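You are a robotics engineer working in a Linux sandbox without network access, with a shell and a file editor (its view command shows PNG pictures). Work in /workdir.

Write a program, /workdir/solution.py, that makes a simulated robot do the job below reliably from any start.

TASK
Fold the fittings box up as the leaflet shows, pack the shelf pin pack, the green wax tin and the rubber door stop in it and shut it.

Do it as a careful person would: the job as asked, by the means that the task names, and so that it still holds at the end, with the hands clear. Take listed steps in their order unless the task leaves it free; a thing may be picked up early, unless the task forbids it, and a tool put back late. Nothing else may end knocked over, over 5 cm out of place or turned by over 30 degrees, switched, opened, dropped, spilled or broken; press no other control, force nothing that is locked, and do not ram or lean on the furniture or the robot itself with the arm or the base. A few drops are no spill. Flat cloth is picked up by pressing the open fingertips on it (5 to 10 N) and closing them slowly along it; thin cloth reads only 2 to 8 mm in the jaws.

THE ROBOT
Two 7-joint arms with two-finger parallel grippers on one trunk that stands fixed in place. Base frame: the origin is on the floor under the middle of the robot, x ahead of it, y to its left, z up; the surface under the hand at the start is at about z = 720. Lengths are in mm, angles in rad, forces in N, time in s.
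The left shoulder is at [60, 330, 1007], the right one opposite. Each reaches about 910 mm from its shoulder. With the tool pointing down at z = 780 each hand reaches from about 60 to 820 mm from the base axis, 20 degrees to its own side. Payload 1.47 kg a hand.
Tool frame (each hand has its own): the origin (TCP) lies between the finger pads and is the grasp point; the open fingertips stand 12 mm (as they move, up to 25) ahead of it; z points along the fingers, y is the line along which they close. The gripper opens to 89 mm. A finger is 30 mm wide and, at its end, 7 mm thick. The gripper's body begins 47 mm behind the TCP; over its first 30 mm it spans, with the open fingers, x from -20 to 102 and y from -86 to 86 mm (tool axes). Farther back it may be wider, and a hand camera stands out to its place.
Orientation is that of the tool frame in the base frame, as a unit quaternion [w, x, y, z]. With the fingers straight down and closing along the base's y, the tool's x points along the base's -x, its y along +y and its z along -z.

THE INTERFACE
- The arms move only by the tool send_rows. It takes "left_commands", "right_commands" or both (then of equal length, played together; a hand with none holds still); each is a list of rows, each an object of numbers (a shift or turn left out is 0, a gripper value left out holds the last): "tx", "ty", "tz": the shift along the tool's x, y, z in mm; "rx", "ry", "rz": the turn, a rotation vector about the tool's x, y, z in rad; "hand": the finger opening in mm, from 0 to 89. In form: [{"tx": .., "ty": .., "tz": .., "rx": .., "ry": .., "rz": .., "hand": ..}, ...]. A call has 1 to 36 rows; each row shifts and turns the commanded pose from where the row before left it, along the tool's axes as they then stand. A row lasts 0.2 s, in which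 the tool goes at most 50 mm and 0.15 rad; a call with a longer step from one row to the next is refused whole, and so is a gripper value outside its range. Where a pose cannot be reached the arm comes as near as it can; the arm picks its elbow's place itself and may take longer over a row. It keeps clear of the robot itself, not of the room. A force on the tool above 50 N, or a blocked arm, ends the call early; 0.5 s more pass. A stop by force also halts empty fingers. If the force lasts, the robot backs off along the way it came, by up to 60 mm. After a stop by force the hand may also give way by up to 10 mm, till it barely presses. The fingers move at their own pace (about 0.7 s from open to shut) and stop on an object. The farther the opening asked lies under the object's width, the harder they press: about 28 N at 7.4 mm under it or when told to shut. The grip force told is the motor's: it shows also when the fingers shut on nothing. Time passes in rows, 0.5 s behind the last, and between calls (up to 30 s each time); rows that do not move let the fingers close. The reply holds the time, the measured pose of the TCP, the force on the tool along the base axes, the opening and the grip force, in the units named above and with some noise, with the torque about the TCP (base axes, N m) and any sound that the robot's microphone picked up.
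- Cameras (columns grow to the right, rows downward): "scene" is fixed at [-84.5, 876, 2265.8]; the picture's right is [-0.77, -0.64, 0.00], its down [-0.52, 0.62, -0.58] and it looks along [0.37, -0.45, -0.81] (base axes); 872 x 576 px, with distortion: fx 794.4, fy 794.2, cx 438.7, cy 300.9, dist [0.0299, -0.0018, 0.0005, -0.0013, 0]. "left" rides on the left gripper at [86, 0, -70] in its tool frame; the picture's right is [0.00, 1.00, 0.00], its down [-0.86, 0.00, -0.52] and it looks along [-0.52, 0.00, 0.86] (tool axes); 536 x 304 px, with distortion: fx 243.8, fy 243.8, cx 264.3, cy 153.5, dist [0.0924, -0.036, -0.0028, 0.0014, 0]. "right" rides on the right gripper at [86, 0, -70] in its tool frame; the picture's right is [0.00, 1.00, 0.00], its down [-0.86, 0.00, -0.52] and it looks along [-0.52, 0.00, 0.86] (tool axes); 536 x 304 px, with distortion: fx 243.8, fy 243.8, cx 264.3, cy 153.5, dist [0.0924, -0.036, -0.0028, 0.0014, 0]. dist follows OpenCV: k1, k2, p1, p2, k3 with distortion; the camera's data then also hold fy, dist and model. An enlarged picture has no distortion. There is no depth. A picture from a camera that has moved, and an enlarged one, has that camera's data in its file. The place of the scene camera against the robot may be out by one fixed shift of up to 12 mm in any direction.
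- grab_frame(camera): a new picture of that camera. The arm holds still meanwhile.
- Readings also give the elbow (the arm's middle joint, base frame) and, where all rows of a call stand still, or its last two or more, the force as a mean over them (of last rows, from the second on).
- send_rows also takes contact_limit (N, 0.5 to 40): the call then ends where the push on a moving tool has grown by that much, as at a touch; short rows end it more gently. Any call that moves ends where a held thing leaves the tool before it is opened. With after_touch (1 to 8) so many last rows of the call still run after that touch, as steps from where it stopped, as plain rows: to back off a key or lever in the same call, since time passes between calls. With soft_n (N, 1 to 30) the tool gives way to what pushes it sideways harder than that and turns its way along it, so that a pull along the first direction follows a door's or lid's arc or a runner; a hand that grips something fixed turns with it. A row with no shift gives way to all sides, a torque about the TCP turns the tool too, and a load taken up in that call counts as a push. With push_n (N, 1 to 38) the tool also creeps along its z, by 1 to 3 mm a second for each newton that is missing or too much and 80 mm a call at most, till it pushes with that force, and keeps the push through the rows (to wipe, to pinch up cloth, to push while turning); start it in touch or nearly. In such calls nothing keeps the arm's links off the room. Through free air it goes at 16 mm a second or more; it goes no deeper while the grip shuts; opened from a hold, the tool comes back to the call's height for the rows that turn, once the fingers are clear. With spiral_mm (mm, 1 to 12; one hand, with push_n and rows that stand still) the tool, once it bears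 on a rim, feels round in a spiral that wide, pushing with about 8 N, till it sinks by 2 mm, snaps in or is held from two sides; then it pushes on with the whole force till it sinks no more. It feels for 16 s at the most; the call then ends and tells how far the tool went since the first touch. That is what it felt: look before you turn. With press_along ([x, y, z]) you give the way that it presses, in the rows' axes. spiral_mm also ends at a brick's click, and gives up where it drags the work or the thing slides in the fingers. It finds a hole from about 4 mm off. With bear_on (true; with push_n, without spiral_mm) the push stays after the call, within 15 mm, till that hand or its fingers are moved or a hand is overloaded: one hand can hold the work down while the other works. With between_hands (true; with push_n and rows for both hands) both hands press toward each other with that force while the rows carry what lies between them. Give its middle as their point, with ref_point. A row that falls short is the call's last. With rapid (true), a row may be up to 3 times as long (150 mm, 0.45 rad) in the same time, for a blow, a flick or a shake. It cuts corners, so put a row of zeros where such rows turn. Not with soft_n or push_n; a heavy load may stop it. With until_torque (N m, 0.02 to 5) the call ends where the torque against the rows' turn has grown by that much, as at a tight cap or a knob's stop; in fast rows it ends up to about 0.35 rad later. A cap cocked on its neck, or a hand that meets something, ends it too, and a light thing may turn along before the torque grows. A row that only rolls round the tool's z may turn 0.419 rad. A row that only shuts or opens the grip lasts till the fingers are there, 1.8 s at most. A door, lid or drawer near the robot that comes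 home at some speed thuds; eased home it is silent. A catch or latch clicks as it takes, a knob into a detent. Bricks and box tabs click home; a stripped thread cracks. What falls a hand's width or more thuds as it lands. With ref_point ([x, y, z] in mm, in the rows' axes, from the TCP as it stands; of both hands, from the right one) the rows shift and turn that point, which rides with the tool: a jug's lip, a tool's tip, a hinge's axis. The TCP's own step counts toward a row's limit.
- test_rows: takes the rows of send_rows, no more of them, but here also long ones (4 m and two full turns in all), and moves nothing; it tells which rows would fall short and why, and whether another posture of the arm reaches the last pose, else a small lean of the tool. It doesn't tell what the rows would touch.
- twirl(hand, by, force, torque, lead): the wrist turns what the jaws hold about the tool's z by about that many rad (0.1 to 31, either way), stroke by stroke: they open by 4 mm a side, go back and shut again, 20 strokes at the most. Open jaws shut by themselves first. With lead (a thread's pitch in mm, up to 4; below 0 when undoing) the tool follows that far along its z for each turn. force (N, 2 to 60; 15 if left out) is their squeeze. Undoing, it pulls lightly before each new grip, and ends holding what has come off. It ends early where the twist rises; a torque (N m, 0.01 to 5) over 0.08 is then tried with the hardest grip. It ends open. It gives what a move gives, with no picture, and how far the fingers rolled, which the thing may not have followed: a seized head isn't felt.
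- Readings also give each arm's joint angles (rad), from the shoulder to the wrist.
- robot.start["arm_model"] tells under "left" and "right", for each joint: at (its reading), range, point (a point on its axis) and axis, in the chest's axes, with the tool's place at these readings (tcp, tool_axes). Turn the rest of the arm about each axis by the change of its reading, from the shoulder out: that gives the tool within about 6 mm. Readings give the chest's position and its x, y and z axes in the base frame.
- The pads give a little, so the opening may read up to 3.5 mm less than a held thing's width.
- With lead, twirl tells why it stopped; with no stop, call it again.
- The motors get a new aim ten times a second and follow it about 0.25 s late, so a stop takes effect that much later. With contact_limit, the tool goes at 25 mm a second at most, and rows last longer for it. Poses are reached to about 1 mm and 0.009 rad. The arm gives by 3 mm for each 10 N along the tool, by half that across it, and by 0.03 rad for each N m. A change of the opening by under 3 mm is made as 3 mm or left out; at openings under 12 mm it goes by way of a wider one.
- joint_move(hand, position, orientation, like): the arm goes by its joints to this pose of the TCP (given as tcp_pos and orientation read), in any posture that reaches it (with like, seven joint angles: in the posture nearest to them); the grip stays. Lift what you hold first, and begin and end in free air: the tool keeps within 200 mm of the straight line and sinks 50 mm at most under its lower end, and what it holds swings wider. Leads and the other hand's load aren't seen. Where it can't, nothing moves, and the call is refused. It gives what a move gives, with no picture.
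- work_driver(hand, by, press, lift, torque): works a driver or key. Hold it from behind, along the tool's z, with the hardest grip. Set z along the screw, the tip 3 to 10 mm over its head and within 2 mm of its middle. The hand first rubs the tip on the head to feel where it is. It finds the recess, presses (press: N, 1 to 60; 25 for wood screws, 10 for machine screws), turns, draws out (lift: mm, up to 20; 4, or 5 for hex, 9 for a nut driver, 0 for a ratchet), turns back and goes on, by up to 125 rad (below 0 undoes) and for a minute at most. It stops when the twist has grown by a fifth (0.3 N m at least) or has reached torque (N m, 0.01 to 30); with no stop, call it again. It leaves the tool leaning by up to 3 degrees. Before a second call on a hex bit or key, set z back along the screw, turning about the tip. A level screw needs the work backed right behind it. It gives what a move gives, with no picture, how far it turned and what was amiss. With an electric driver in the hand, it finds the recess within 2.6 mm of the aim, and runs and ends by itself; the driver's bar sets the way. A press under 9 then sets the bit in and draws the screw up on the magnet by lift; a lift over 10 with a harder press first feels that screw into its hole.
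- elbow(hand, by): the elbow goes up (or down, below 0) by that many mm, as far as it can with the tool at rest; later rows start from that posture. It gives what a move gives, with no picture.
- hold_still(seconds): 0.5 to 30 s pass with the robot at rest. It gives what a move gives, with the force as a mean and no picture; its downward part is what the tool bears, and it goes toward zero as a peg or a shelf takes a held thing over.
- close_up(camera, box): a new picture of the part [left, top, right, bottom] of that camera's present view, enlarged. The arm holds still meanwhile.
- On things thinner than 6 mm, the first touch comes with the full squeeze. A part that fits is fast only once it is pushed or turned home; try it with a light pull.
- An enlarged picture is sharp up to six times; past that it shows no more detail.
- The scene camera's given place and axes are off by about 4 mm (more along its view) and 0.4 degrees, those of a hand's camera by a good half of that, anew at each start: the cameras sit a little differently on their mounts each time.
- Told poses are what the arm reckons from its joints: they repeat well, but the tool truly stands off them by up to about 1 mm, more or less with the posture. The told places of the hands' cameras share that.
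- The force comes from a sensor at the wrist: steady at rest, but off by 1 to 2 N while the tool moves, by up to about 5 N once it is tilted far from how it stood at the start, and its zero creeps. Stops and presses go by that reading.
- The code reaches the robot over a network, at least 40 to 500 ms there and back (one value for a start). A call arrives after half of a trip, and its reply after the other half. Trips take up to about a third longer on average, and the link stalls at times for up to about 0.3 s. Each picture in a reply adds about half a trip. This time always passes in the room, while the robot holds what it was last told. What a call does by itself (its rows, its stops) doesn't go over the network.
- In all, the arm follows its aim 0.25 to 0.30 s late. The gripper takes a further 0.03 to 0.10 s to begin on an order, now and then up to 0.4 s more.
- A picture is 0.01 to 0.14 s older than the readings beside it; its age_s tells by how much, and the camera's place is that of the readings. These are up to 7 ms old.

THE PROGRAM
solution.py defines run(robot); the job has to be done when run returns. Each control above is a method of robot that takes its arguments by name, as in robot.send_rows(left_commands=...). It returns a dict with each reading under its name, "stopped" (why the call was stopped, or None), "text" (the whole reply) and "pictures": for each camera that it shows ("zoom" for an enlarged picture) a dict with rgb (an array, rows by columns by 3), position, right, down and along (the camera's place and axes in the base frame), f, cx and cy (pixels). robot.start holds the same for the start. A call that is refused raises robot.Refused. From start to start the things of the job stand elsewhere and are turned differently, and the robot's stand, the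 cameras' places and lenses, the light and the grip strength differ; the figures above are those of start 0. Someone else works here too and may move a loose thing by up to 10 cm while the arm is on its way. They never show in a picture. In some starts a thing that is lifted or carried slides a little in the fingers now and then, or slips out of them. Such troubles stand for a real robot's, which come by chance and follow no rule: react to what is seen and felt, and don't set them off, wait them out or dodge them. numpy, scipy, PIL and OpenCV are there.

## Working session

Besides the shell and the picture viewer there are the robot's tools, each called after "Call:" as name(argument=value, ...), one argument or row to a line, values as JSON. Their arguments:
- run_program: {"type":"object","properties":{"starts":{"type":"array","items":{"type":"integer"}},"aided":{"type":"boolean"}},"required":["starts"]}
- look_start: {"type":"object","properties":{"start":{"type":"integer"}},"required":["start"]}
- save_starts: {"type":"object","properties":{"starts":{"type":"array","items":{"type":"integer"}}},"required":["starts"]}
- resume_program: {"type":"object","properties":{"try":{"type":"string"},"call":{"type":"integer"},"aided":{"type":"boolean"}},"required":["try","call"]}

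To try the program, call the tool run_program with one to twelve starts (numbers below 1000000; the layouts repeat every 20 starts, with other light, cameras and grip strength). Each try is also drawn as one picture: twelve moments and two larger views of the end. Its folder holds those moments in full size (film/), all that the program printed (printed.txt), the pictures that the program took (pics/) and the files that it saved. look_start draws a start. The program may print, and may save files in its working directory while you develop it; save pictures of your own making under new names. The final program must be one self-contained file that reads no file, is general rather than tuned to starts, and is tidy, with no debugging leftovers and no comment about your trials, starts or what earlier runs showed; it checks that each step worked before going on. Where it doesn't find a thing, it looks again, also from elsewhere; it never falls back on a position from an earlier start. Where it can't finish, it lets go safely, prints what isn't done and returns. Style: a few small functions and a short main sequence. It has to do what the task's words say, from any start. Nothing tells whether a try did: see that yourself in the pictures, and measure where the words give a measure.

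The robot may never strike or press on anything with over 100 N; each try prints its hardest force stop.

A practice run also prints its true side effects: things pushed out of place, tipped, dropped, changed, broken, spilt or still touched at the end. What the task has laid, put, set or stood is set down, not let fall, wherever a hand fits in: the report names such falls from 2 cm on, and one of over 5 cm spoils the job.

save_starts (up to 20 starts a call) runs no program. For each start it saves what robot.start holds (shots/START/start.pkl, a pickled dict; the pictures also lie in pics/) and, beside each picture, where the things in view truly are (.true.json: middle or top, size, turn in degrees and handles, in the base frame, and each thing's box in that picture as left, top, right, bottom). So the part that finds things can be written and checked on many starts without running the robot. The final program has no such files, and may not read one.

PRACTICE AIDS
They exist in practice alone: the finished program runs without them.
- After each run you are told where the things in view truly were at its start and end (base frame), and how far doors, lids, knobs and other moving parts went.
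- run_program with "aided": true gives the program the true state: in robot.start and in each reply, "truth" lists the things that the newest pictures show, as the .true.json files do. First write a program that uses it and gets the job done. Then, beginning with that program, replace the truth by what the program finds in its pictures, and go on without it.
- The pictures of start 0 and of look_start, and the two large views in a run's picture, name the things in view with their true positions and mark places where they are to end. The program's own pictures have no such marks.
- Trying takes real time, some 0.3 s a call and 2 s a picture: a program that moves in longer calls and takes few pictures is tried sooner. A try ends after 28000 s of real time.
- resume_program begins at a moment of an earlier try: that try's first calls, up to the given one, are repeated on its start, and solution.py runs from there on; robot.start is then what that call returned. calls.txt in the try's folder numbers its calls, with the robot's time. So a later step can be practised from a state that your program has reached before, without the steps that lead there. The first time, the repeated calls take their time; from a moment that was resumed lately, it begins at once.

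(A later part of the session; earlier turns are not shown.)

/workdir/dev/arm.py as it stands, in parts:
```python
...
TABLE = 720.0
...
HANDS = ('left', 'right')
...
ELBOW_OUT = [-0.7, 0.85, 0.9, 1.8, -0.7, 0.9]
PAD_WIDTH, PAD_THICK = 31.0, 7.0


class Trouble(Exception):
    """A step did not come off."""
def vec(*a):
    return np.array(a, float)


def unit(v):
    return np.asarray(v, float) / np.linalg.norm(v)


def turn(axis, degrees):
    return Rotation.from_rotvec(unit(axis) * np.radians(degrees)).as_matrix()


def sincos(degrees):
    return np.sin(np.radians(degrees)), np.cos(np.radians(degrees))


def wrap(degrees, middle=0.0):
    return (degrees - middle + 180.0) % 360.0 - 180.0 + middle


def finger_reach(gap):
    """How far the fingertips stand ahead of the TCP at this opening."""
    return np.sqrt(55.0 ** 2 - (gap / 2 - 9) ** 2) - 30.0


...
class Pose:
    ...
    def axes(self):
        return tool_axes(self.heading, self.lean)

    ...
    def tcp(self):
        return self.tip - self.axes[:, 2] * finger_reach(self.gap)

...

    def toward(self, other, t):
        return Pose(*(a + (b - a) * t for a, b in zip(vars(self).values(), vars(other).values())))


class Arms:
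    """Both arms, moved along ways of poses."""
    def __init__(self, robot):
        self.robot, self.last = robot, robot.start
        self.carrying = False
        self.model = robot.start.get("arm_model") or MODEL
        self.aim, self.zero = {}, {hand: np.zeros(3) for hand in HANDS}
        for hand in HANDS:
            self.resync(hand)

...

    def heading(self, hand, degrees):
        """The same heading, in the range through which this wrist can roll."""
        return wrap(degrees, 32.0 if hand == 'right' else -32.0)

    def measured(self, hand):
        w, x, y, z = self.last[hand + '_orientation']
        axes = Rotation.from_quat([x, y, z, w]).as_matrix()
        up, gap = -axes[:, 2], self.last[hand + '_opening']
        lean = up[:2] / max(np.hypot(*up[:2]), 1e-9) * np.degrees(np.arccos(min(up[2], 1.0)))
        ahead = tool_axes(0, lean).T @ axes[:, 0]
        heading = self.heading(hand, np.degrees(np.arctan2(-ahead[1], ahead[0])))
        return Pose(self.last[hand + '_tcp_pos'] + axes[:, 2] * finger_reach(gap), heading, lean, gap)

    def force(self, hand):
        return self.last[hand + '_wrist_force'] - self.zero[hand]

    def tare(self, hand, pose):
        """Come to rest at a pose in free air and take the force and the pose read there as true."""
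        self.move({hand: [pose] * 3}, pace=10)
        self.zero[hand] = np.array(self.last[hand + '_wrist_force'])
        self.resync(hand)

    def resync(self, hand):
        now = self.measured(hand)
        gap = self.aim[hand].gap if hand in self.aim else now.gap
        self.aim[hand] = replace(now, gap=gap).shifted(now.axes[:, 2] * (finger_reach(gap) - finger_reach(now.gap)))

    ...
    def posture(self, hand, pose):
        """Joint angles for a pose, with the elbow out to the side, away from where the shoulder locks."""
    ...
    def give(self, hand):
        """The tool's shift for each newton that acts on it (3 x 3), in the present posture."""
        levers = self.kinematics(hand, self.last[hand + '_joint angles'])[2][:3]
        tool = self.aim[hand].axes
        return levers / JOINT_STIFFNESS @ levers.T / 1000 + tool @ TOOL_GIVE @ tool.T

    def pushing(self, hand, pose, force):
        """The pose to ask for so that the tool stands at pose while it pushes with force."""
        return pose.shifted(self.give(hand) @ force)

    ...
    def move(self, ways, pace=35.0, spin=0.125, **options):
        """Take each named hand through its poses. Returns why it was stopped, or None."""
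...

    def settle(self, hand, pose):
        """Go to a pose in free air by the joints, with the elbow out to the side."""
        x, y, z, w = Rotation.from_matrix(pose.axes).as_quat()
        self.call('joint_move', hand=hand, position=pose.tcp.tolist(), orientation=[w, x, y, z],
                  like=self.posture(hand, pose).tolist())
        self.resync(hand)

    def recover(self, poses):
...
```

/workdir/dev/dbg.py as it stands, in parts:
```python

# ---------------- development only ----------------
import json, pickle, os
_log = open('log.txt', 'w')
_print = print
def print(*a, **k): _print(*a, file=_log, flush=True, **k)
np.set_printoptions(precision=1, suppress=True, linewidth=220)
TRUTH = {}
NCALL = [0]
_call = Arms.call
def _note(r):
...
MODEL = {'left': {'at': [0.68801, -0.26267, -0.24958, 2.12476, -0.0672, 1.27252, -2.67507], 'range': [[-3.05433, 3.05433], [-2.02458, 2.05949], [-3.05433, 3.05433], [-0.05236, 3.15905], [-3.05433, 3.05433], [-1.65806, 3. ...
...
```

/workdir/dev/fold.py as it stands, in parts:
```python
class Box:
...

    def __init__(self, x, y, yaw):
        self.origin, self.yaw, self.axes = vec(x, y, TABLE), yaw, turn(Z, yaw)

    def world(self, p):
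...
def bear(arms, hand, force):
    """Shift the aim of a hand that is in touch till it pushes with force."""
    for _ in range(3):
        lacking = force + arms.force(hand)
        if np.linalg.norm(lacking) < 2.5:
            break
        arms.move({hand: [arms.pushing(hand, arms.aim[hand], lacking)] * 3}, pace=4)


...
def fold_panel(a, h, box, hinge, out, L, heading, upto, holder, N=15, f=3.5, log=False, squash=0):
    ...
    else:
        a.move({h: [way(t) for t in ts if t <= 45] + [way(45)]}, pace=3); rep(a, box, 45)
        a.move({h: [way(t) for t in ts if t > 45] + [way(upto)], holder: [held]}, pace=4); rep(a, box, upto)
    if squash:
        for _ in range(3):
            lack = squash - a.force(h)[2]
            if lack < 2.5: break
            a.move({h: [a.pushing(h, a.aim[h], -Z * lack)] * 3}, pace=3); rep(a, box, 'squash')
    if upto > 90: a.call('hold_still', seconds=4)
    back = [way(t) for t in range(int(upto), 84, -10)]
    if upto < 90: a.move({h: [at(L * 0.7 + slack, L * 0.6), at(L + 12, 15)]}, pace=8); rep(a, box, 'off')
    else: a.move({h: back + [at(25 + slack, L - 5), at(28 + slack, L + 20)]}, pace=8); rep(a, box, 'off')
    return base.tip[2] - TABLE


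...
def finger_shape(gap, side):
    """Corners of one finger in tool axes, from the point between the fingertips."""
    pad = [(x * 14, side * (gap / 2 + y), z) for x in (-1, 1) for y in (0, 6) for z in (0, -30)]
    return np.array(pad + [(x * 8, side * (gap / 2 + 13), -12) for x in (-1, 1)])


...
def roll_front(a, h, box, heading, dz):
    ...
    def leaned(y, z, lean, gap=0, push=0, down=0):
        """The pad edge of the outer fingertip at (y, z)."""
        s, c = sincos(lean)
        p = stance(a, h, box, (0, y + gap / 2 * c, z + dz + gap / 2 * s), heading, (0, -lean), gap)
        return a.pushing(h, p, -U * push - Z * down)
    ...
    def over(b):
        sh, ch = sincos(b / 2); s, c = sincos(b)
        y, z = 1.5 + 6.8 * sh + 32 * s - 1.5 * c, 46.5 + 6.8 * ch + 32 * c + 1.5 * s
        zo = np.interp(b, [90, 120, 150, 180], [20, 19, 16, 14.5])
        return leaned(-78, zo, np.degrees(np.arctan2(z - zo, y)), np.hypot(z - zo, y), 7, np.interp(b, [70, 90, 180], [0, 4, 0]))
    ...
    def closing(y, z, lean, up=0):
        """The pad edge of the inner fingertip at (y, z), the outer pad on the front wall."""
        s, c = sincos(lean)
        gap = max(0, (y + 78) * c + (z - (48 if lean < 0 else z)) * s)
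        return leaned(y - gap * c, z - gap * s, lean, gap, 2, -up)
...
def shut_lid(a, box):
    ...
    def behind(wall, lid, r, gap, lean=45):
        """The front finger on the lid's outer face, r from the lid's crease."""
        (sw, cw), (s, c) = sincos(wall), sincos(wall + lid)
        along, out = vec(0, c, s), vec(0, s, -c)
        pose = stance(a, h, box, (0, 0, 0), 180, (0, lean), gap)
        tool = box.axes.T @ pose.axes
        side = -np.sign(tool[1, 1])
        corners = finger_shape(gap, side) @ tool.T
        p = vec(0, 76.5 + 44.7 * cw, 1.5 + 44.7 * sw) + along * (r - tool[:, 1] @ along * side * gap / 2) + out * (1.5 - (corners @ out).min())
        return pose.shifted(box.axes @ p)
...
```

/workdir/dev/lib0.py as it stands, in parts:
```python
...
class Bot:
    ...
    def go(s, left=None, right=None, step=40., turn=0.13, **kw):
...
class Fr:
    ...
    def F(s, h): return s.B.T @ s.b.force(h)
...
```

```bash
cd /workdir && mkdir -p dev/old && mv dev/e*.py dev/fold.py dev/lib0.py dev/fitk.py dev/old/ && cp dev/dbg.py dev/old/dbg.py && python3 - <<'E'
old=open('dev/old/dbg.py').read().split('\n')
model=[l for l in old if l.startswith('MODEL =')][0]
open('dev/dbg.py','w').write('''

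# ---------------- development only ----------------
import sys, json, pickle
_log = open('log.txt', 'w')
_print = print
def print(*a, **k): _print(*a, file=_log, flush=True, **k)
np.set_printoptions(precision=1, suppress=True, linewidth=220)
'''+model+'''
TRUTH, SHOWN, NCALL, BASE = {}, {}, [0], [0]
def _note(r):
    for t in r.get('truth') or []: TRUTH[t['name']] = t
def tbox():
    t = TRUTH['fittings box']
    return Box(*t['centre'][:2], t['yaw'])
def ang(n): return TRUTH['fittings box ' + n]['now']
def angles():
    out = []
    for k, t in sorted(TRUTH.items()):
        if 'now' in t and 'fittings' in k and abs(t['now'] - SHOWN.get(k, 0)) > 0.7:
            SHOWN[k] = t['now']
            out.append(f"{k[13:].replace('right ', 'R').replace('left ', 'L').replace(' ', '_')}={t['now']:.0f}")
    for k in ('fittings box', 'shelf pin pack', 'green wax tin', 'rubber door stop'):
        if k in TRUTH:
            t = TRUTH[k]; v = (*map(int, t['centre']), int(t['yaw'] % 360), t['tilt'])
            if k not in SHOWN or max(abs(p - q) for p, q in zip(v, SHOWN[k])) > 1:
                SHOWN[k] = v; out.append(f"{k.split()[-1]}={v}".replace(' ', ''))
    return ' '.join(out)
_init, _call = Arms.__init__, Arms.call
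def init(self, robot):
    robot.start.setdefault('arm_model', MODEL)
    _note(robot.start); _init(self, robot)
def call(self, control, **kw):
    r = _call(self, control, **kw); _note(r); NCALL[0] += 1
    f, names = sys._getframe(1), []
    while f and f.f_code.co_name != 'run':
        if 'self' not in f.f_locals and f.f_code.co_name not in ('attempt', '<lambda>', '<listcomp>', '<dictcomp>'): names.append(f'{f.f_code.co_name}:{f.f_lineno}')
        f = f.f_back
    s = f"[{NCALL[0] + BASE[0]}] {'<'.join(names[:2])} "
    if control in ('grab_frame', 'close_up'):
        json.dump(TRUTH, open(f'truth_{NCALL[0] + BASE[0]:03d}.json', 'w')); s += control
    else:
        box = tbox() if 'fittings box' in TRUTH else Box(540, -170, 180)
        for h in HANDS:
            if h + '_commands' in kw or kw.get('hand') == h or np.linalg.norm(self.force(h)) > 3:
                m = self.measured(h); F = box.axes.T @ self.force(h); p = box.local(m.tip)
                s += f"{h[0].upper()}({p[0]:.0f},{p[1]:.0f},{p[2]:.1f}) F({F[0]:.0f},{F[1]:.0f},{F[2]:.0f}) " + (f"w{m.gap:.1f} " if m.gap > 0.5 else '')
    print(s, angles(), ('STOP ' + r['stopped'][:110]) if r.get('stopped') else '')
    for l in r['text'].split('\\n'):
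        if re.search('sound|click|thud|heard|crack|short', l) and 'truth' not in l: print('   >>', l[:200])
    return r
Arms.__init__, Arms.call = init, call
def resume_sync(a):
    for h in HANDS:
        if np.linalg.norm(a.force(h)) > 4: a.aim[h] = a.pushing(h, a.aim[h], -a.force(h))
''')
s=open('dev/arm.py').read()
s=s.replace('robot.start.get("arm_model") or MODEL',"robot.start['arm_model']")
open('dev/arm.py','w').write(s)
E
cat > dev/moves.py <<'E'


class Box:
    """Where the box lies. Its axes: x across the sides, y from the front wall to the lid, z up."""

    def __init__(self, x, y, yaw):
        self.origin, self.yaw, self.axes = vec(x, y, TABLE), yaw, turn(Z, yaw)

    def world(self, points):
        return self.origin + np.asarray(points) @ self.axes.T

    def local(self, points):
        return (points - self.origin) @ self.axes

    def toward(self, other, t):
        return Box(*(self.origin + (other.origin - self.origin) * t)[:2], self.yaw + wrap(other.yaw - self.yaw) * t)

    def near(self, other, mm, degrees):
        return np.linalg.norm(self.origin - other.origin) < mm and abs(wrap(self.yaw - other.yaw)) < degrees

    def stance(self, hand, point, heading=180, lean=0, gap=0.0):
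        """A pose given in the box's axes; the hand's top leans toward the lid by lean."""
        return Pose(self.world(point), wrist_range(hand, heading + self.yaw), self.axes[:2, 1] * lean, gap)


def travel(arms, hand, pose, height=115.0):
    """Up, across and down to a pose."""
    here = arms.aim[hand]
    top = max(TABLE + height, pose.tip[2])
    if here.tip[2] < top:
        arms.go({hand: [here.raised(top)]})
    arms.settle(hand, pose.raised(top))
    arms.go({hand: [pose.raised(top), pose]}, pace=25)


def bear(arms, hand, force):
    """Shift the aim of a hand that is in touch till it pushes with force."""
    for _ in range(4):
        lacking = force + arms.force(hand)
        if np.linalg.norm(lacking) < 2.5:
            return
        arms.go({hand: [arms.pushing(hand, arms.aim[hand], lacking)] * 3}, pace=4)


def hold(arms, hand, pose, press):
    """Set the lowest edge of the shut fingertips on the spot pose.tip and press down there."""
    pose = pose.shifted(Z * (abs(pose.axes[2, :2]) @ (PAD_WIDTH / 2 - 2, PAD_THICK - 1)))
    travel(arms, hand, pose.shifted(Z * 20))
    arms.tare(hand, pose.shifted(Z * 7))
    arms.go({hand: [pose, *[arms.pushing(hand, pose, -min(press, 15) * Z)] * 3]}, pace=4)
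    bear(arms, hand, -press * Z)


def release(arms, hand, height=115.0):
    at = replace(arms.measured(hand), gap=arms.aim[hand].gap)
    arms.go({hand: [at.shifted(Z * 1), at.shifted(Z * 4), at.raised(max(TABLE + height, at.tip[2] + 8))]}, pace=15)


def finger_shape(gap, side):
    """Corners of one finger in tool axes, from the point between the fingertips."""
    pad = [(x * 14, side * (gap / 2 + y), z) for x in (-1, 1) for y in (0, 6) for z in (0, -30)]
    return np.array(pad + [(x * 8, side * (gap / 2 + 13), -12) for x in (-1, 1)])


def twice(poses):
    return [pose for pose in poses for _ in range(2)]


def drag(arms, box, goal):
    """Slide the flat blank under a fingertip of each hand."""
    spots = {'left': -146, 'right': 190}

    def finger(hand, box, z):
        tip = box.world((0, spots[hand], z))
        return Pose(tip, 0.0, unit((SHOULDER[hand] - tip)[:2]) * 30, 0.0)

    for hand in HANDS:
        hold(arms, hand, finger(hand, box, CARD), 15)
    sunk = {hand: arms.aim[hand].tip - finger(hand, box, 0).tip for hand in HANDS}
    ways = {hand: [finger(hand, box.toward(goal, t), 0).shifted(sunk[hand]) for t in np.linspace(0, 1, 30)] for hand in HANDS}
    arms.go(ways, pace=15)
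    for hand in HANDS:
        release(arms, hand)


def fold_flat_panel(arms, hand, holder, box, hinge, out, width, heading, upto, push=16, squash=0):
    """Raise a panel off the table by pushing on its cut edge, and bend it over by upto degrees.

    Returns the box with its place across that edge, and the table's height, as the finger felt them."""
    outward = box.axes @ vec(*out, 0)
    base = box.stance(hand, (*hinge, 0), heading).shifted(outward * PAD_FACE)

    def at(s, z, along=0.0, up=0.0):
        return arms.pushing(hand, base.shifted(outward * s + Z * z), outward * along + Z * up)

    def turning(angle):
        s, c = sincos(angle)
        on_edge = np.clip((85 - angle) / 40, 0, 1)
        lift = 200 / width * min(1, angle / 15)
        radius, drop = (width, np.interp(angle, [42, 67], [0, 9])) if angle < 90 else (width - 9, 0)
        return at(radius * c + 1.5 * s + slack * (1 - on_edge * c), 1.5 + radius * s - 1.5 * c - drop - slack * on_edge * s,
                  -push * on_edge * c - lift * s, -push * on_edge * s + lift * c)

    travel(arms, hand, at(width + 7, 20))
    arms.tare(hand, at(width + 7, 6))
    for z in (0, -2, -4):
        arms.go({hand: [at(width + 7, z, 0, -4)] * 3}, pace=4)
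        if arms.force(hand)[2] > 2:
            break
    base = base.raised(arms.measured(hand).tip[2])
    held = arms.aim[holder]
    arms.go({hand: [at(width, 0, -3, -3)]}, pace=2)
    arms.go({hand: [at(width, 0, -push, -2)] * 3, holder: [arms.pushing(holder, held, outward * push * 0.5)]}, pace=2)
    for _ in range(3):
        lacking = push - outward @ arms.force(hand)
        if lacking < 1.5:
            break
        base = base.shifted(-outward * (outward @ arms.give(hand) @ outward) * lacking)
        arms.go({hand: [at(width, 0, -push, -2)] * 3}, pace=2)
    slack = outward @ (arms.measured(hand).tip - base.tip) - width
    felt = box.shifted(outward * (outward @ (base.tip - box.world((*hinge, 0))) - PAD_FACE + slack) + Z * (base.tip[2] - box.origin[2]))
    arms.go({hand: [turning(angle) for angle in (5, 10, 15, 20, 28, 35, 45, 45)]}, pace=3)
    arms.go({hand: [turning(angle) for angle in (*range(55, upto - 3, 12), upto, upto)], holder: [held]}, pace=4)
    if squash:
        for _ in range(3):
            lacking = squash - arms.force(hand)[2]
            if lacking > 2.5:
                arms.go({hand: [arms.pushing(hand, arms.aim[hand], -Z * lacking)] * 3}, pace=3)
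        arms.call('hold_still', seconds=4)
    if upto < 90:
        arms.go({hand: [at(width * 0.7 + slack, width * 0.6), at(width + 12, 15)]}, pace=8)
    else:
        arms.go({hand: [turning(angle) for angle in range(upto, 84, -10)] + [at(25 + slack, width - 5), at(28 + slack, width + 20)]}, pace=6)
    return felt


def fold_ear(arms, hand, box, sx, sy):
    """Swing an ear in with one finger, then pinch it against its side so that the crease keeps it there."""
    root, inward, along = vec(sx * 101.5, sy * 73.5, 0), vec(-sx, 0, 0), vec(0, sy, 0)
    tool = box.axes.T @ box.stance(hand, root, 90).axes
    side = np.sign(tool[:, 1] @ inward)

    def swinging(angle, z=14, off=0):
        gap = np.interp(angle, [20, 75, 135], [0, 58, 50])
        s, c = sincos(angle)
        ear, normal = along * c + inward * s, -along * s + inward * c
        corners = (finger_shape(gap, side) if angle > 0 else np.r_[finger_shape(0, 1), finger_shape(0, -1)]) @ tool.T
        middle = tool[:, 1] * side * (gap / 2 + 3) * (angle > 0)
        point = root + ear * 36 - normal * (1.5 + off + ((corners - middle) @ normal).max()) - middle
        return box.stance(hand, point + Z * z, 90, gap=gap)

    def pinching(gap):
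        return box.stance(hand, root - along * 30 + inward * (gap / 2 - 0.5) + Z * 14, 90, gap=gap)

    travel(arms, hand, swinging(-50, z=70, off=4), 80)
    arms.go({hand: [swinging(-50, off=4)] * 2}, pace=15)
    arms.go({hand: [swinging(angle) for angle in range(-45, 136, 15)] + [pinching(gap) for gap in (36, 24, 12, 12, 12)]}, pace=8)
    arms.go({hand: [pinching(24), pinching(36)] + [swinging(angle) for angle in (135, 120, 105, 90, 80)] + [swinging(80, z=80)]}, pace=10)


def roll_front(arms, box):
    """Raise the front wall and roll the inner wall over the ears."""
    def edge(y, z, lean, gap=0, push=0, down=0):
        """The pad edge of the outer fingertip at (y, z)."""
        s, c = sincos(lean)
        pose = box.stance('left', (0, y + gap / 2 * c, z + gap / 2 * s), 180, -lean, gap)
        return arms.pushing('left', pose, box.axes @ vec(0, push, -down))

    def rising(angle):
        s, c = sincos(angle)
        return edge(-81.5 - 60 * c, 60 * s - 3, 33, 0, 4)

    def backing(angle):
        s, c = sincos(angle)
        return edge(-76.5 - 20 * c - 1.5 * s, 1.5 + 20 * s - 1.5 * c, 45, 85, 6)

    def rolling(bend):
        (sh, ch), (s, c) = sincos(bend / 2), sincos(bend)
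        y, z = 1.5 + 6.8 * sh + 32 * s - 1.5 * c, 46.5 + 6.8 * ch + 32 * c + 1.5 * s
        low = np.interp(bend, [90, 120, 150, 180], [20, 19, 16, 14.5])
        return edge(-78, low, np.degrees(np.arctan2(z - low, y)), np.hypot(z - low, y), 7, np.interp(bend, [70, 90, 180], [0, 4, 0]))

    def closing(y, z, lean, up=0):
        """The pad edge of the inner fingertip at (y, z), the outer pad on the front wall."""
        s, c = sincos(lean)
        gap = max(0, (y + 78) * c + (z - (48 if lean < 0 else z)) * s)
        return edge(y - gap * c, z - gap * s, lean, gap, 2, -up)

    arms.go({'left': [edge(-183, 6, 33)]}, pace=15)
    arms.go({'left': [edge(-155, 6, 33)] + [rising(angle) for angle in range(12, 91, 13)]}, pace=5)
    arms.go({'left': twice([edge(-74, 60, 20, 0, 3), edge(-74, 59, 0, 0, 3)])}, pace=3, spin=0.06)
    arms.go({'left': twice(edge(-74, z, 0, 0, 1, down) for z, down in ((53, 12), (50, 20), (48, 28), (48, 34), (48, 34)))}, pace=3)
    arms.go({'left': [edge(-74, 53, 0), edge(-76, 62, 0), edge(-90, 80, 0), edge(-125, 80, 25, 85), edge(-125, 35, 45, 85)]}, pace=8)
    arms.go({'left': twice([edge(-108, 17, 45, 85)] + [backing(angle) for angle in (55, 75, 90)])}, pace=4, spin=0.06)
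    arms.go({'left': twice(rolling(bend) for bend in (70, 90, 105, 120, 135))}, pace=4, spin=0.06)
    ends = [closing(-51, 20, 5), closing(-55, 18, -6), closing(-60, 18, -8, 3), closing(-65, 18, -8, 6), closing(-70, 18, -8, 6)]
    arms.go({'left': twice(twice(ends)) + [replace(ends[-1], gap=0)] * 5}, pace=4, spin=0.06)
    arms.go({'left': [edge(-73, 16, 0, 0, 0, 15)] * 3}, pace=2)
    arms.go({'left': [box.stance('left', (0, -73, 16), gap=30)] * 3 + [box.stance('left', (0, -73, 100), gap=30)]}, pace=8)


def press_tabs_home(arms, box):
    hold(arms, 'left', box.stance('left', (0, -73, 50), 90), 36)
    release(arms, 'left')


def slide_tray(arms, box, goal):
    """Take the tray by its front wall and slide it."""
    def grip(box, gap, z=22):
        return box.stance('left', (0, -73, z), gap=gap)

    travel(arms, 'left', grip(box, 28))
    arms.go({'left': [grip(box, 0)] * 5 + [grip(goal, 0)] * 2 + [grip(goal, 28)] * 4 + [grip(goal, 28, 115)]}, pace=12)


def crease_back_wall(arms, box):
    """Take the lid by its near wing, which keeps it straight, and swing it up about the back wall's crease."""
    def by_wing(angle, gap, back=0, pull=0):
        swing = turn(X, angle)
        pose = box.stance('right', vec(97, 76.5, 1.5) + swing @ vec(0, 100, 16.5), 270, 55 - angle, gap)
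        return arms.pushing('right', pose.shifted(-pose.axes[:, 2] * back), box.axes @ swing @ Y * pull)

    travel(arms, 'right', by_wing(0, 40, 100), 130)
    arms.tare('right', by_wing(0, 40))
    arms.go({'right': [by_wing(0, 0)] * 5})
    arms.go({'right': [by_wing(angle, 0, 0, 3) for angle in (5, 10, 20, 30, 45, 60, 75, 85, 90, 90)]}, pace=8, spin=0.08)
    arms.go({'right': [by_wing(angle, 0) for angle in (75, 60, 50)] + [by_wing(50, 40)] * 4
             + [by_wing(50, 40, 70), by_wing(50, 40, 70).shifted(Z * 100)]}, pace=12)


def shut_lid(arms, box):
    """Push the lid over. Astride the back edge, the right hand backs it while the left tucks the flap in."""
    def behind(wall, lid, r, gap):
        """The front finger on the lid's outer face, r from the lid's crease."""
        (sw, cw), (s, c) = sincos(wall), sincos(wall + lid)
        along, out = vec(0, c, s), vec(0, s, -c)
        tool = box.axes.T @ box.stance('right', (0, 0, 0), 180, 45).axes
        side = -np.sign(tool[1, 1])
        corners = finger_shape(gap, side) @ tool.T
        crease = vec(0, 76.5 + 44.7 * cw, 1.5 + 44.7 * sw)
        point = crease + along * (r - tool[:, 1] @ along * side * gap / 2) + out * (1.5 - (corners @ out).min())
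        return box.stance('right', point, 180, 45, gap)

    def astride(lid, back=0):
        s, c = sincos(lid)
        front, rear = vec(76.5 - 76 * s + 1.5 * c, 46.2 + 76 * c + 1.5 * s), vec(78.5 + back, 37)
        span = rear - front
        return box.stance('right', (0, *(front + rear) / 2), 180, np.degrees(np.arctan2(-span[1], span[0])), np.hypot(*span))

    def tucking(lid, flap, r, off=0, push=0):
        """The fingertip on the flap, r from its crease; flap is its turn from upright."""
        (s, c), (sf, cf) = sincos(lid), sincos(flap)
        point = vec(80 - 143.8 * s, 46.2 + 143.8 * c) + r * vec(-sf, cf) + vec(cf, sf) * (1.5 + off + 3.9 * abs(cf + sf))
        return arms.pushing('left', box.stance('left', (0, *point), 180, -45), box.axes @ Y * push)

    above = behind(22, 0, 150, 0).shifted(Z * 110)
    travel(arms, 'right', above, 200)
    arms.go({'right': [behind(22, 0, 150, 0)]}, pace=25)
    arms.tare('right', behind(22, 0, 120, 0))
    arms.go({'right': [behind(wall, 0, 120, 0) for wall in (35, 50, 70, 90)]}, pace=10)
    arms.go({'right': [behind(90, 15, 100, 40)] + [behind(90, 30, 76, 85)] * 2}, pace=6)
    release(arms, 'left', 60)
    arms.go({'left': [box.stance('left', (0, -130, 80), 180, -45)] * 2}, pace=10)
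    arms.go({'right': [behind(90, 38, 76, 85), behind(90, 46, 76, 85)] + [astride(lid) for lid in (55, 60, 68, 68)]}, pace=4)
    arms.go({'left': [tucking(68, 122, 28, 30)] * 2}, pace=10)
    arms.go({'left': [tucking(68, *step) for step in ((122, 28, 8), (137, 27, 0, 2), (152, 25, 0, 3), (167, 23, 0, 4), (185, 21, 0, 5), (185, 21, 0, 5))]}, pace=3)
    arms.go({'right': twice(astride(lid) for lid in (70, 72, 74, 76, 78)),
             'left': twice(tucking(lid, 185, r, 0, 5) for lid, r in ((70, 20), (72, 19), (74, 18), (76, 17), (78, 16)))}, pace=10)
    arms.go({'left': [tucking(78, 180, 13, 35)]}, pace=5)
    arms.go({'right': [astride(lid) for lid in (82, 85, 88, 88, 88)]}, pace=2)
    arms.go({'right': [astride(88, 6)] * 3 + [astride(88, 6).shifted(Z * 80)]}, pace=8)
E
python3 - <<'E'
s=open('/workdir/dev/arm.py').read()
s=s.replace("PAD_WIDTH, PAD_THICK = 31.0, 7.0\n","SHOULDER = {'left': (60, 330, 1007), 'right': (60, -330, 1007)}\nPAD_WIDTH, PAD_THICK, PAD_FACE = 31.0, 7.0, 5.5\nCARD = 3.0\n")
s=s.replace('''    def heading(self, hand, degrees):
        """The same heading, in the range through which this wrist can roll."""
        return wrap(degrees, 32.0 if hand == 'right' else -32.0)

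''','')
s=s.replace('''def finger_reach(gap):''','''def wrist_range(hand, heading):
    """The same heading, in the range through which this wrist can roll."""
    return wrap(heading, 32.0 if hand == 'right' else -32.0)


def finger_reach(gap):''')
s=s.replace("self.heading(hand, ","wrist_range(hand, ")
s=s.replace('''    def toward(self, other, t):
        return Pose(''','''    def raised(self, z):
        return self.shifted(Z * (z - self.tip[2]))

    def toward(self, other, t):
        return Pose(''')
s=s.replace("self.move({hand: [pose] * 3}, pace=10)","self.go({hand: [pose] * 3}, pace=10)")
s=s.replace('''    def settle(self, hand, pose):''','''    def go(self, ways, **options):
        stopped = self.move(ways, **options)
        if stopped:
            raise Trouble(stopped)

    def settle(self, hand, pose):''')
s=s.replace('''        x, y, z, w = Rotation.from_matrix(pose.axes).as_quat()
        self.call('joint_move', hand=hand, position=pose.tcp.tolist(), orientation=[w, x, y, z],
                  like=self.posture(hand, pose).tolist())
        self.resync(hand)
''','''        x, y, z, w = Rotation.from_matrix(pose.axes).as_quat()
        self.call('joint_move', hand=hand, position=pose.tcp.tolist(), orientation=[w, x, y, z],
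                  like=self.posture(hand, pose).tolist())
        self.resync(hand)
''')
open('/workdir/dev/arm.py','w').write(s)
s=open('/workdir/dev/moves.py').read()
s=s.replace('''    def __init__(self, x, y, yaw):
        self.origin, self.yaw, self.axes = vec(x, y, TABLE), yaw, turn(Z, yaw)
''','''    def __init__(self, x, y, yaw, z=TABLE):
        self.origin, self.yaw, self.axes = vec(x, y, z), yaw, turn(Z, yaw)

    def shifted(self, by):
        x, y, z = self.origin + by
        return Box(x, y, self.yaw, z)
''')
open('/workdir/dev/moves.py','w').write(s)
E
cat > dev/j1.py <<'E'


TRAY_PLACE, LID_PLACE = Box(540, -170, 180), Box(530, -20, 180)
ITEMS = {'shelf pin pack': ((-42, 0), 45), 'green wax tin': ((42, -27), 49), 'rubber door stop': ((42, 30), 41)}


def view_pose(hand, spot, height=330):
    return Pose(vec(spot[0] - 50, spot[1], TABLE + height - 118), 0.0, vec(-31, 0), 89.0)


def look(arms, hand, spot, height=330):
    travel(arms, hand, view_pose(hand, spot, height))
    arms.call('grab_frame', camera=hand)
    return tbox()


def stand_by(arms, hand):
    travel(arms, hand, Pose(vec(450, 200 if hand == 'left' else -420, TABLE + 200), 0.0, vec(0, 0), arms.aim[hand].gap))


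def carry(arms, name, to):
    t, width = TRUTH[name], ITEMS[name][1]
    def grip(p, heading, gap, z):
        return Pose(vec(*p[:2], TABLE + z), heading, -12 * np.array(sincos(heading))[::-1], gap)
    radial = np.degrees(np.arctan2(t['centre'][1] - 330, t['centre'][0] - 60))
    heading = radial if 'pin' not in name else wrap(2 * t['yaw'], 2 * radial) / 2
    look(arms, 'left', t['centre'], 230)
    travel(arms, 'left', grip(t['centre'], heading, width + 25, 50), 80)
    t = TRUTH[name]
    arms.go({'left': [grip(t['centre'], heading, width + 25, 9)] * 2 + [grip(t['centre'], heading, width - 6, 9)] * 5}, pace=15)
    arms.carrying = True
    arms.go({'left': [grip(t['centre'], heading, width - 6, 72), grip(to, -90, width - 6, 72), grip(to, -90, width - 6, 30)]}, pace=25)
    arms.move({'left': [grip(to, -90, width - 6, 6)]}, pace=4, contact_limit=4)
    arms.carrying = False
    at = arms.aim['left']
    arms.go({'left': [replace(at, gap=width + 12)] * 4 + [replace(at, gap=width + 12).raised(TABLE + 100)]}, pace=20)


def place_blank(arms):
    look(arms, 'left', (560, 150), 400)
    box = look(arms, 'right', (560, -200), 400)
    for _ in range(3):
        if box.near(TRAY_PLACE, 12, 3): break
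        drag(arms, box, TRAY_PLACE)
        stand_by(arms, 'left')
        box = look(arms, 'right', (540, -220))
    return box


def sides(arms, box):
    for sx in (1, -1):
        hold(arms, 'left', box.stance('left', (-25 * sx, -55, CARD), 180, -25), 30)
        fold_flat_panel(arms, 'right', 'left', box, (101.5 * sx, 20), (sx, 0), 45.5, 90, 170, squash=30)
        release(arms, 'left')
        stand_by(arms, 'left')
        box = look(arms, 'right', (540, -220))
    return box


def ears(arms, box):
    hold(arms, 'left', box.stance('left', (0, -152, CARD), 180, -25), 30)
    for sx, sy in ((-1, -1), (-1, 1), (1, 1), (1, -1)):
        fold_ear(arms, 'right', box, sx, sy)
    release(arms, 'left')
    stand_by(arms, 'left')
    return look(arms, 'right', (540, -220))


def front(arms, box):
    hold(arms, 'right', box.stance('right', (0, 45, CARD), 180, 25), 30)
    felt = fold_flat_panel(arms, 'left', 'right', box, (0, -121.5), (0, -1), 49.5, 180, 75)
    print('felt', box.local(felt.origin))
    roll_front(arms, felt)
    press_tabs_home(arms, felt)
    release(arms, 'right')
    stand_by(arms, 'left')
    return look(arms, 'right', (540, -220))


def pack(arms, box):
    stand_by(arms, 'right')
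    for name, (spot, width) in ITEMS.items():
        look(arms, 'left', (560, 150), 400)
        carry(arms, name, box.world((*spot, 0)))
    slide_tray(arms, box, LID_PLACE)
    stand_by(arms, 'left')
    return look(arms, 'right', (530, -120))


def lid_parts(arms, box):
    for sx in (1, -1):
        hold(arms, 'left', box.stance('left', (-30 * sx, 140, CARD), 180, -25), 30)
        fold_flat_panel(arms, 'right', 'left', box, (97 * sx, 205), (sx, 0), 38, 90, 170, squash=10)
        release(arms, 'left')
        stand_by(arms, 'left')
        box = look(arms, 'right', (530, -120))
    hold(arms, 'left', box.stance('left', (0, 135, CARD), 180, -25), 30)
    fold_flat_panel(arms, 'right', 'left', box, (0, 265), (0, 1), 36, 180, 105, push=18)
    release(arms, 'left')
    stand_by(arms, 'left')
    return look(arms, 'right', (530, -120))


def shut(arms, box):
    hold(arms, 'left', box.stance('left', (-40, -70.5, 48), 180, -30), 28)
    crease_back_wall(arms, box)
    shut_lid(arms, box)
    stand_by(arms, 'left')
    look(arms, 'right', (530, -20))
    arms.call('hold_still', seconds=5)


def run(robot):
    arms = Arms(robot)
    box = place_blank(arms)
    for step in (sides, ears, front, pack, lid_parts, shut):
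        print('==', step.__name__)
        box = step(arms, box)
E
cat > mk.sh <<'E'
#!/bin/sh
cat dev/arm.py dev/moves.py $(for f in "$@"; do echo dev/$f.py; done) dev/dbg.py > solution.py && python3 -m py_compile solution.py
E
./mk.sh j1
```

```text
(no output)
```

Call:
run_program(
  starts=[16],
  aided=true,
)

```text
start 16: the program crashed; ended at 526 s after 213 calls; force stops 0; side effects: none; picture: runs/058_start16/film.png
truly, at the start (base frame, mm): fittings box middle [592.0, -165.0, 721.0], turned -167.0 degrees; shelf pin pack middle [422.0, 158.0, 733.0], turned 59.0 degrees; fittings box inside top [592.0, -166.0, 723.0], turned -167.0 degrees; green wax tin middle [619.0, 153.0, 732.0], turned -142.0 degrees; rubber door stop middle [621.0, 244.0, 735.0], turned -33.0 degrees; fittings box right side middle [471.0, -192.0, 721.0], turned to 0.0 degrees (shut 90.0, open 0.0); fittings box right front ear middle [448.0, -93.0, 721.0], turned to -0.0 degrees (shut 90.0, open 0.0); watch cushion middle [433.0, 320.0, 737.0], turned -90.0 degrees; fittings box right back ear middle [493.0, -289.0, 721.0], turned to 0.0 degrees (shut 90.0, open 0.0); fittings box front wall middle [569.0, -68.0, 721.0], turned to -0.0 degrees (shut 90.0, open 0.0); fittings box wall top middle [564.0, -43.0, 721.0], turned to -0.0 degrees (shut 90.0, open 0.0); watch cushion middle [513.0, 320.0, 737.0], turned -90.0 degrees; fittings box inner wall middle [558.0, -18.0, 721.0], turned to 0.0 degrees (shut 90.0, open 0.0); fittings box back wall middle [614.0, -261.0, 721.0], turned to -0.0 degrees (shut 90.0, open 0.0); watch cushion middle [593.0, 320.0, 737.0], turned -90.0 degrees; short divider middle [565.0, 390.0, 753.0], turned 0.0 degrees
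truly, at the end (base frame, mm): fittings box middle [585.0, -169.0, 721.0], turned -165.0 degrees; shelf pin pack middle [627.0, -157.0, 736.0], turned -90.0 degrees; rubber door stop middle [621.0, 244.0, 735.0], turned -33.0 degrees; fittings box left side middle [684.0, -142.0, 744.0], turned to 87.6 degrees (shut 90.0, open 0.0); fittings box left back ear middle [678.0, -219.0, 745.0], turned to 90.1 degrees (shut 90.0, open 0.0); fittings box front wall middle [558.0, -73.0, 722.0], turned to 0.1 degrees (shut 90.0, open 0.0); fittings box back wall middle [611.0, -264.0, 722.0], turned to 0.0 degrees (shut 90.0, open 0.0); fittings box right lid wing middle [527.0, -388.0, 722.0], turned to 0.1 degrees (shut 90.0, open 0.0); fittings box right side middle [480.0, -198.0, 743.0], turned to 71.5 degrees (shut 90.0, open 0.0); fittings box inner wall middle [546.0, -29.0, 736.0], turned to 39.5 degrees (shut 90.0, open 0.0); fittings box wall top middle [552.0, -48.0, 722.0], turned to 0.6 degrees (shut 90.0, open 0.0); fittings box right back ear middle [506.0, -293.0, 743.0], turned to -0.9 degrees (shut 90.0, open 0.0); fittings box right front ear middle [454.0, -99.0, 743.0], turned to 2.7 degrees (shut 90.0, open 0.0); fittings box lid middle [636.0, -355.0, 722.0], turned to -0.0 degrees (shut 90.0, open 0.0); fittings box left lid wing middle [747.0, -328.0, 722.0], turned to 0.1 degrees (shut 90.0, open 0.0); fittings box lid flap middle [660.0, -441.0, 722.0], turned to 0.6 degrees (shut 90.0, open 0.0)
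truly, parts that move: fittings box right side turns from 90 (shut) to 0 (open) degrees: 0 at the start, 0 to 161.5 on the way, 71.5 at the end; fittings box right front ear turns from 90 (shut) to 0 (open) degrees: -0 at the start, -78.9 to 6.3 on the way, 2.7 at the end; fittings box right back ear turns from 90 (shut) to 0 (open) degrees: 0 at the start, -78.9 to 2.6 on the way, -0.9 at the end; fittings box front wall turns from 90 (shut) to 0 (open) degrees: -0 at the start, -1.7 to 0.9 on the way, 0.1 at the end; fittings box wall top turns from 90 (shut) to 0 (open) degrees: -0 at the start, -0.2 to 12 on the way, 0.6 at the end; fittings box inner wall turns from 90 (shut) to 0 (open) degrees: 0 at the start, 0 to 71.2 on the way, 39.5 at the end; fittings box back wall turns from 90 (shut) to 0 (open) degrees: -0 at the start, -0.1 to 0.4 on the way, 0 at the end; fittings box right lid wing turns from 90 (shut) to 0 (open) degrees: 0 at the start, 0 to 0.1 on the way, 0.1 at the end
Traceback (most recent call last):
  File "solution.py", line 614, in run
    box = step(arms, box)
  File "solution.py", line 579, in pack
    look(arms, 'left', (560, 150), 400)
    ~~~~^^^^^^^^^^^^^^^^^^^^^^^^^^^^^^^
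  File "solution.py", line 508, in look
    travel(arms, hand, view_pose(hand, spot, height))
    ~~~~~~^^^^^^^^^^^^^^^^^^^^^^^^^^^^^^^^^^^^^^^^^^^
  File "solution.py", line 256, in travel
    arms.go({hand: [here.raised(top)]})
    ~~~~~~~^^^^^^^^^^^^^^^^^^^^^^^^^^^^
  File "solution.py", line 196, in go
    stopped = self.move(ways, **options)
  File "solution.py", line 191, in move
    self.check_reached(hand)
    ~~~~~~~~~~~~~~~~~~^^^^^^
  File "solution.py", line 221, in check_reached
    raise Trouble(f'the {hand} hand cannot reach {aim.tip.round()}')
<run_path>.Trouble: the left hand cannot reach [ 626. -157. 1002.]
```

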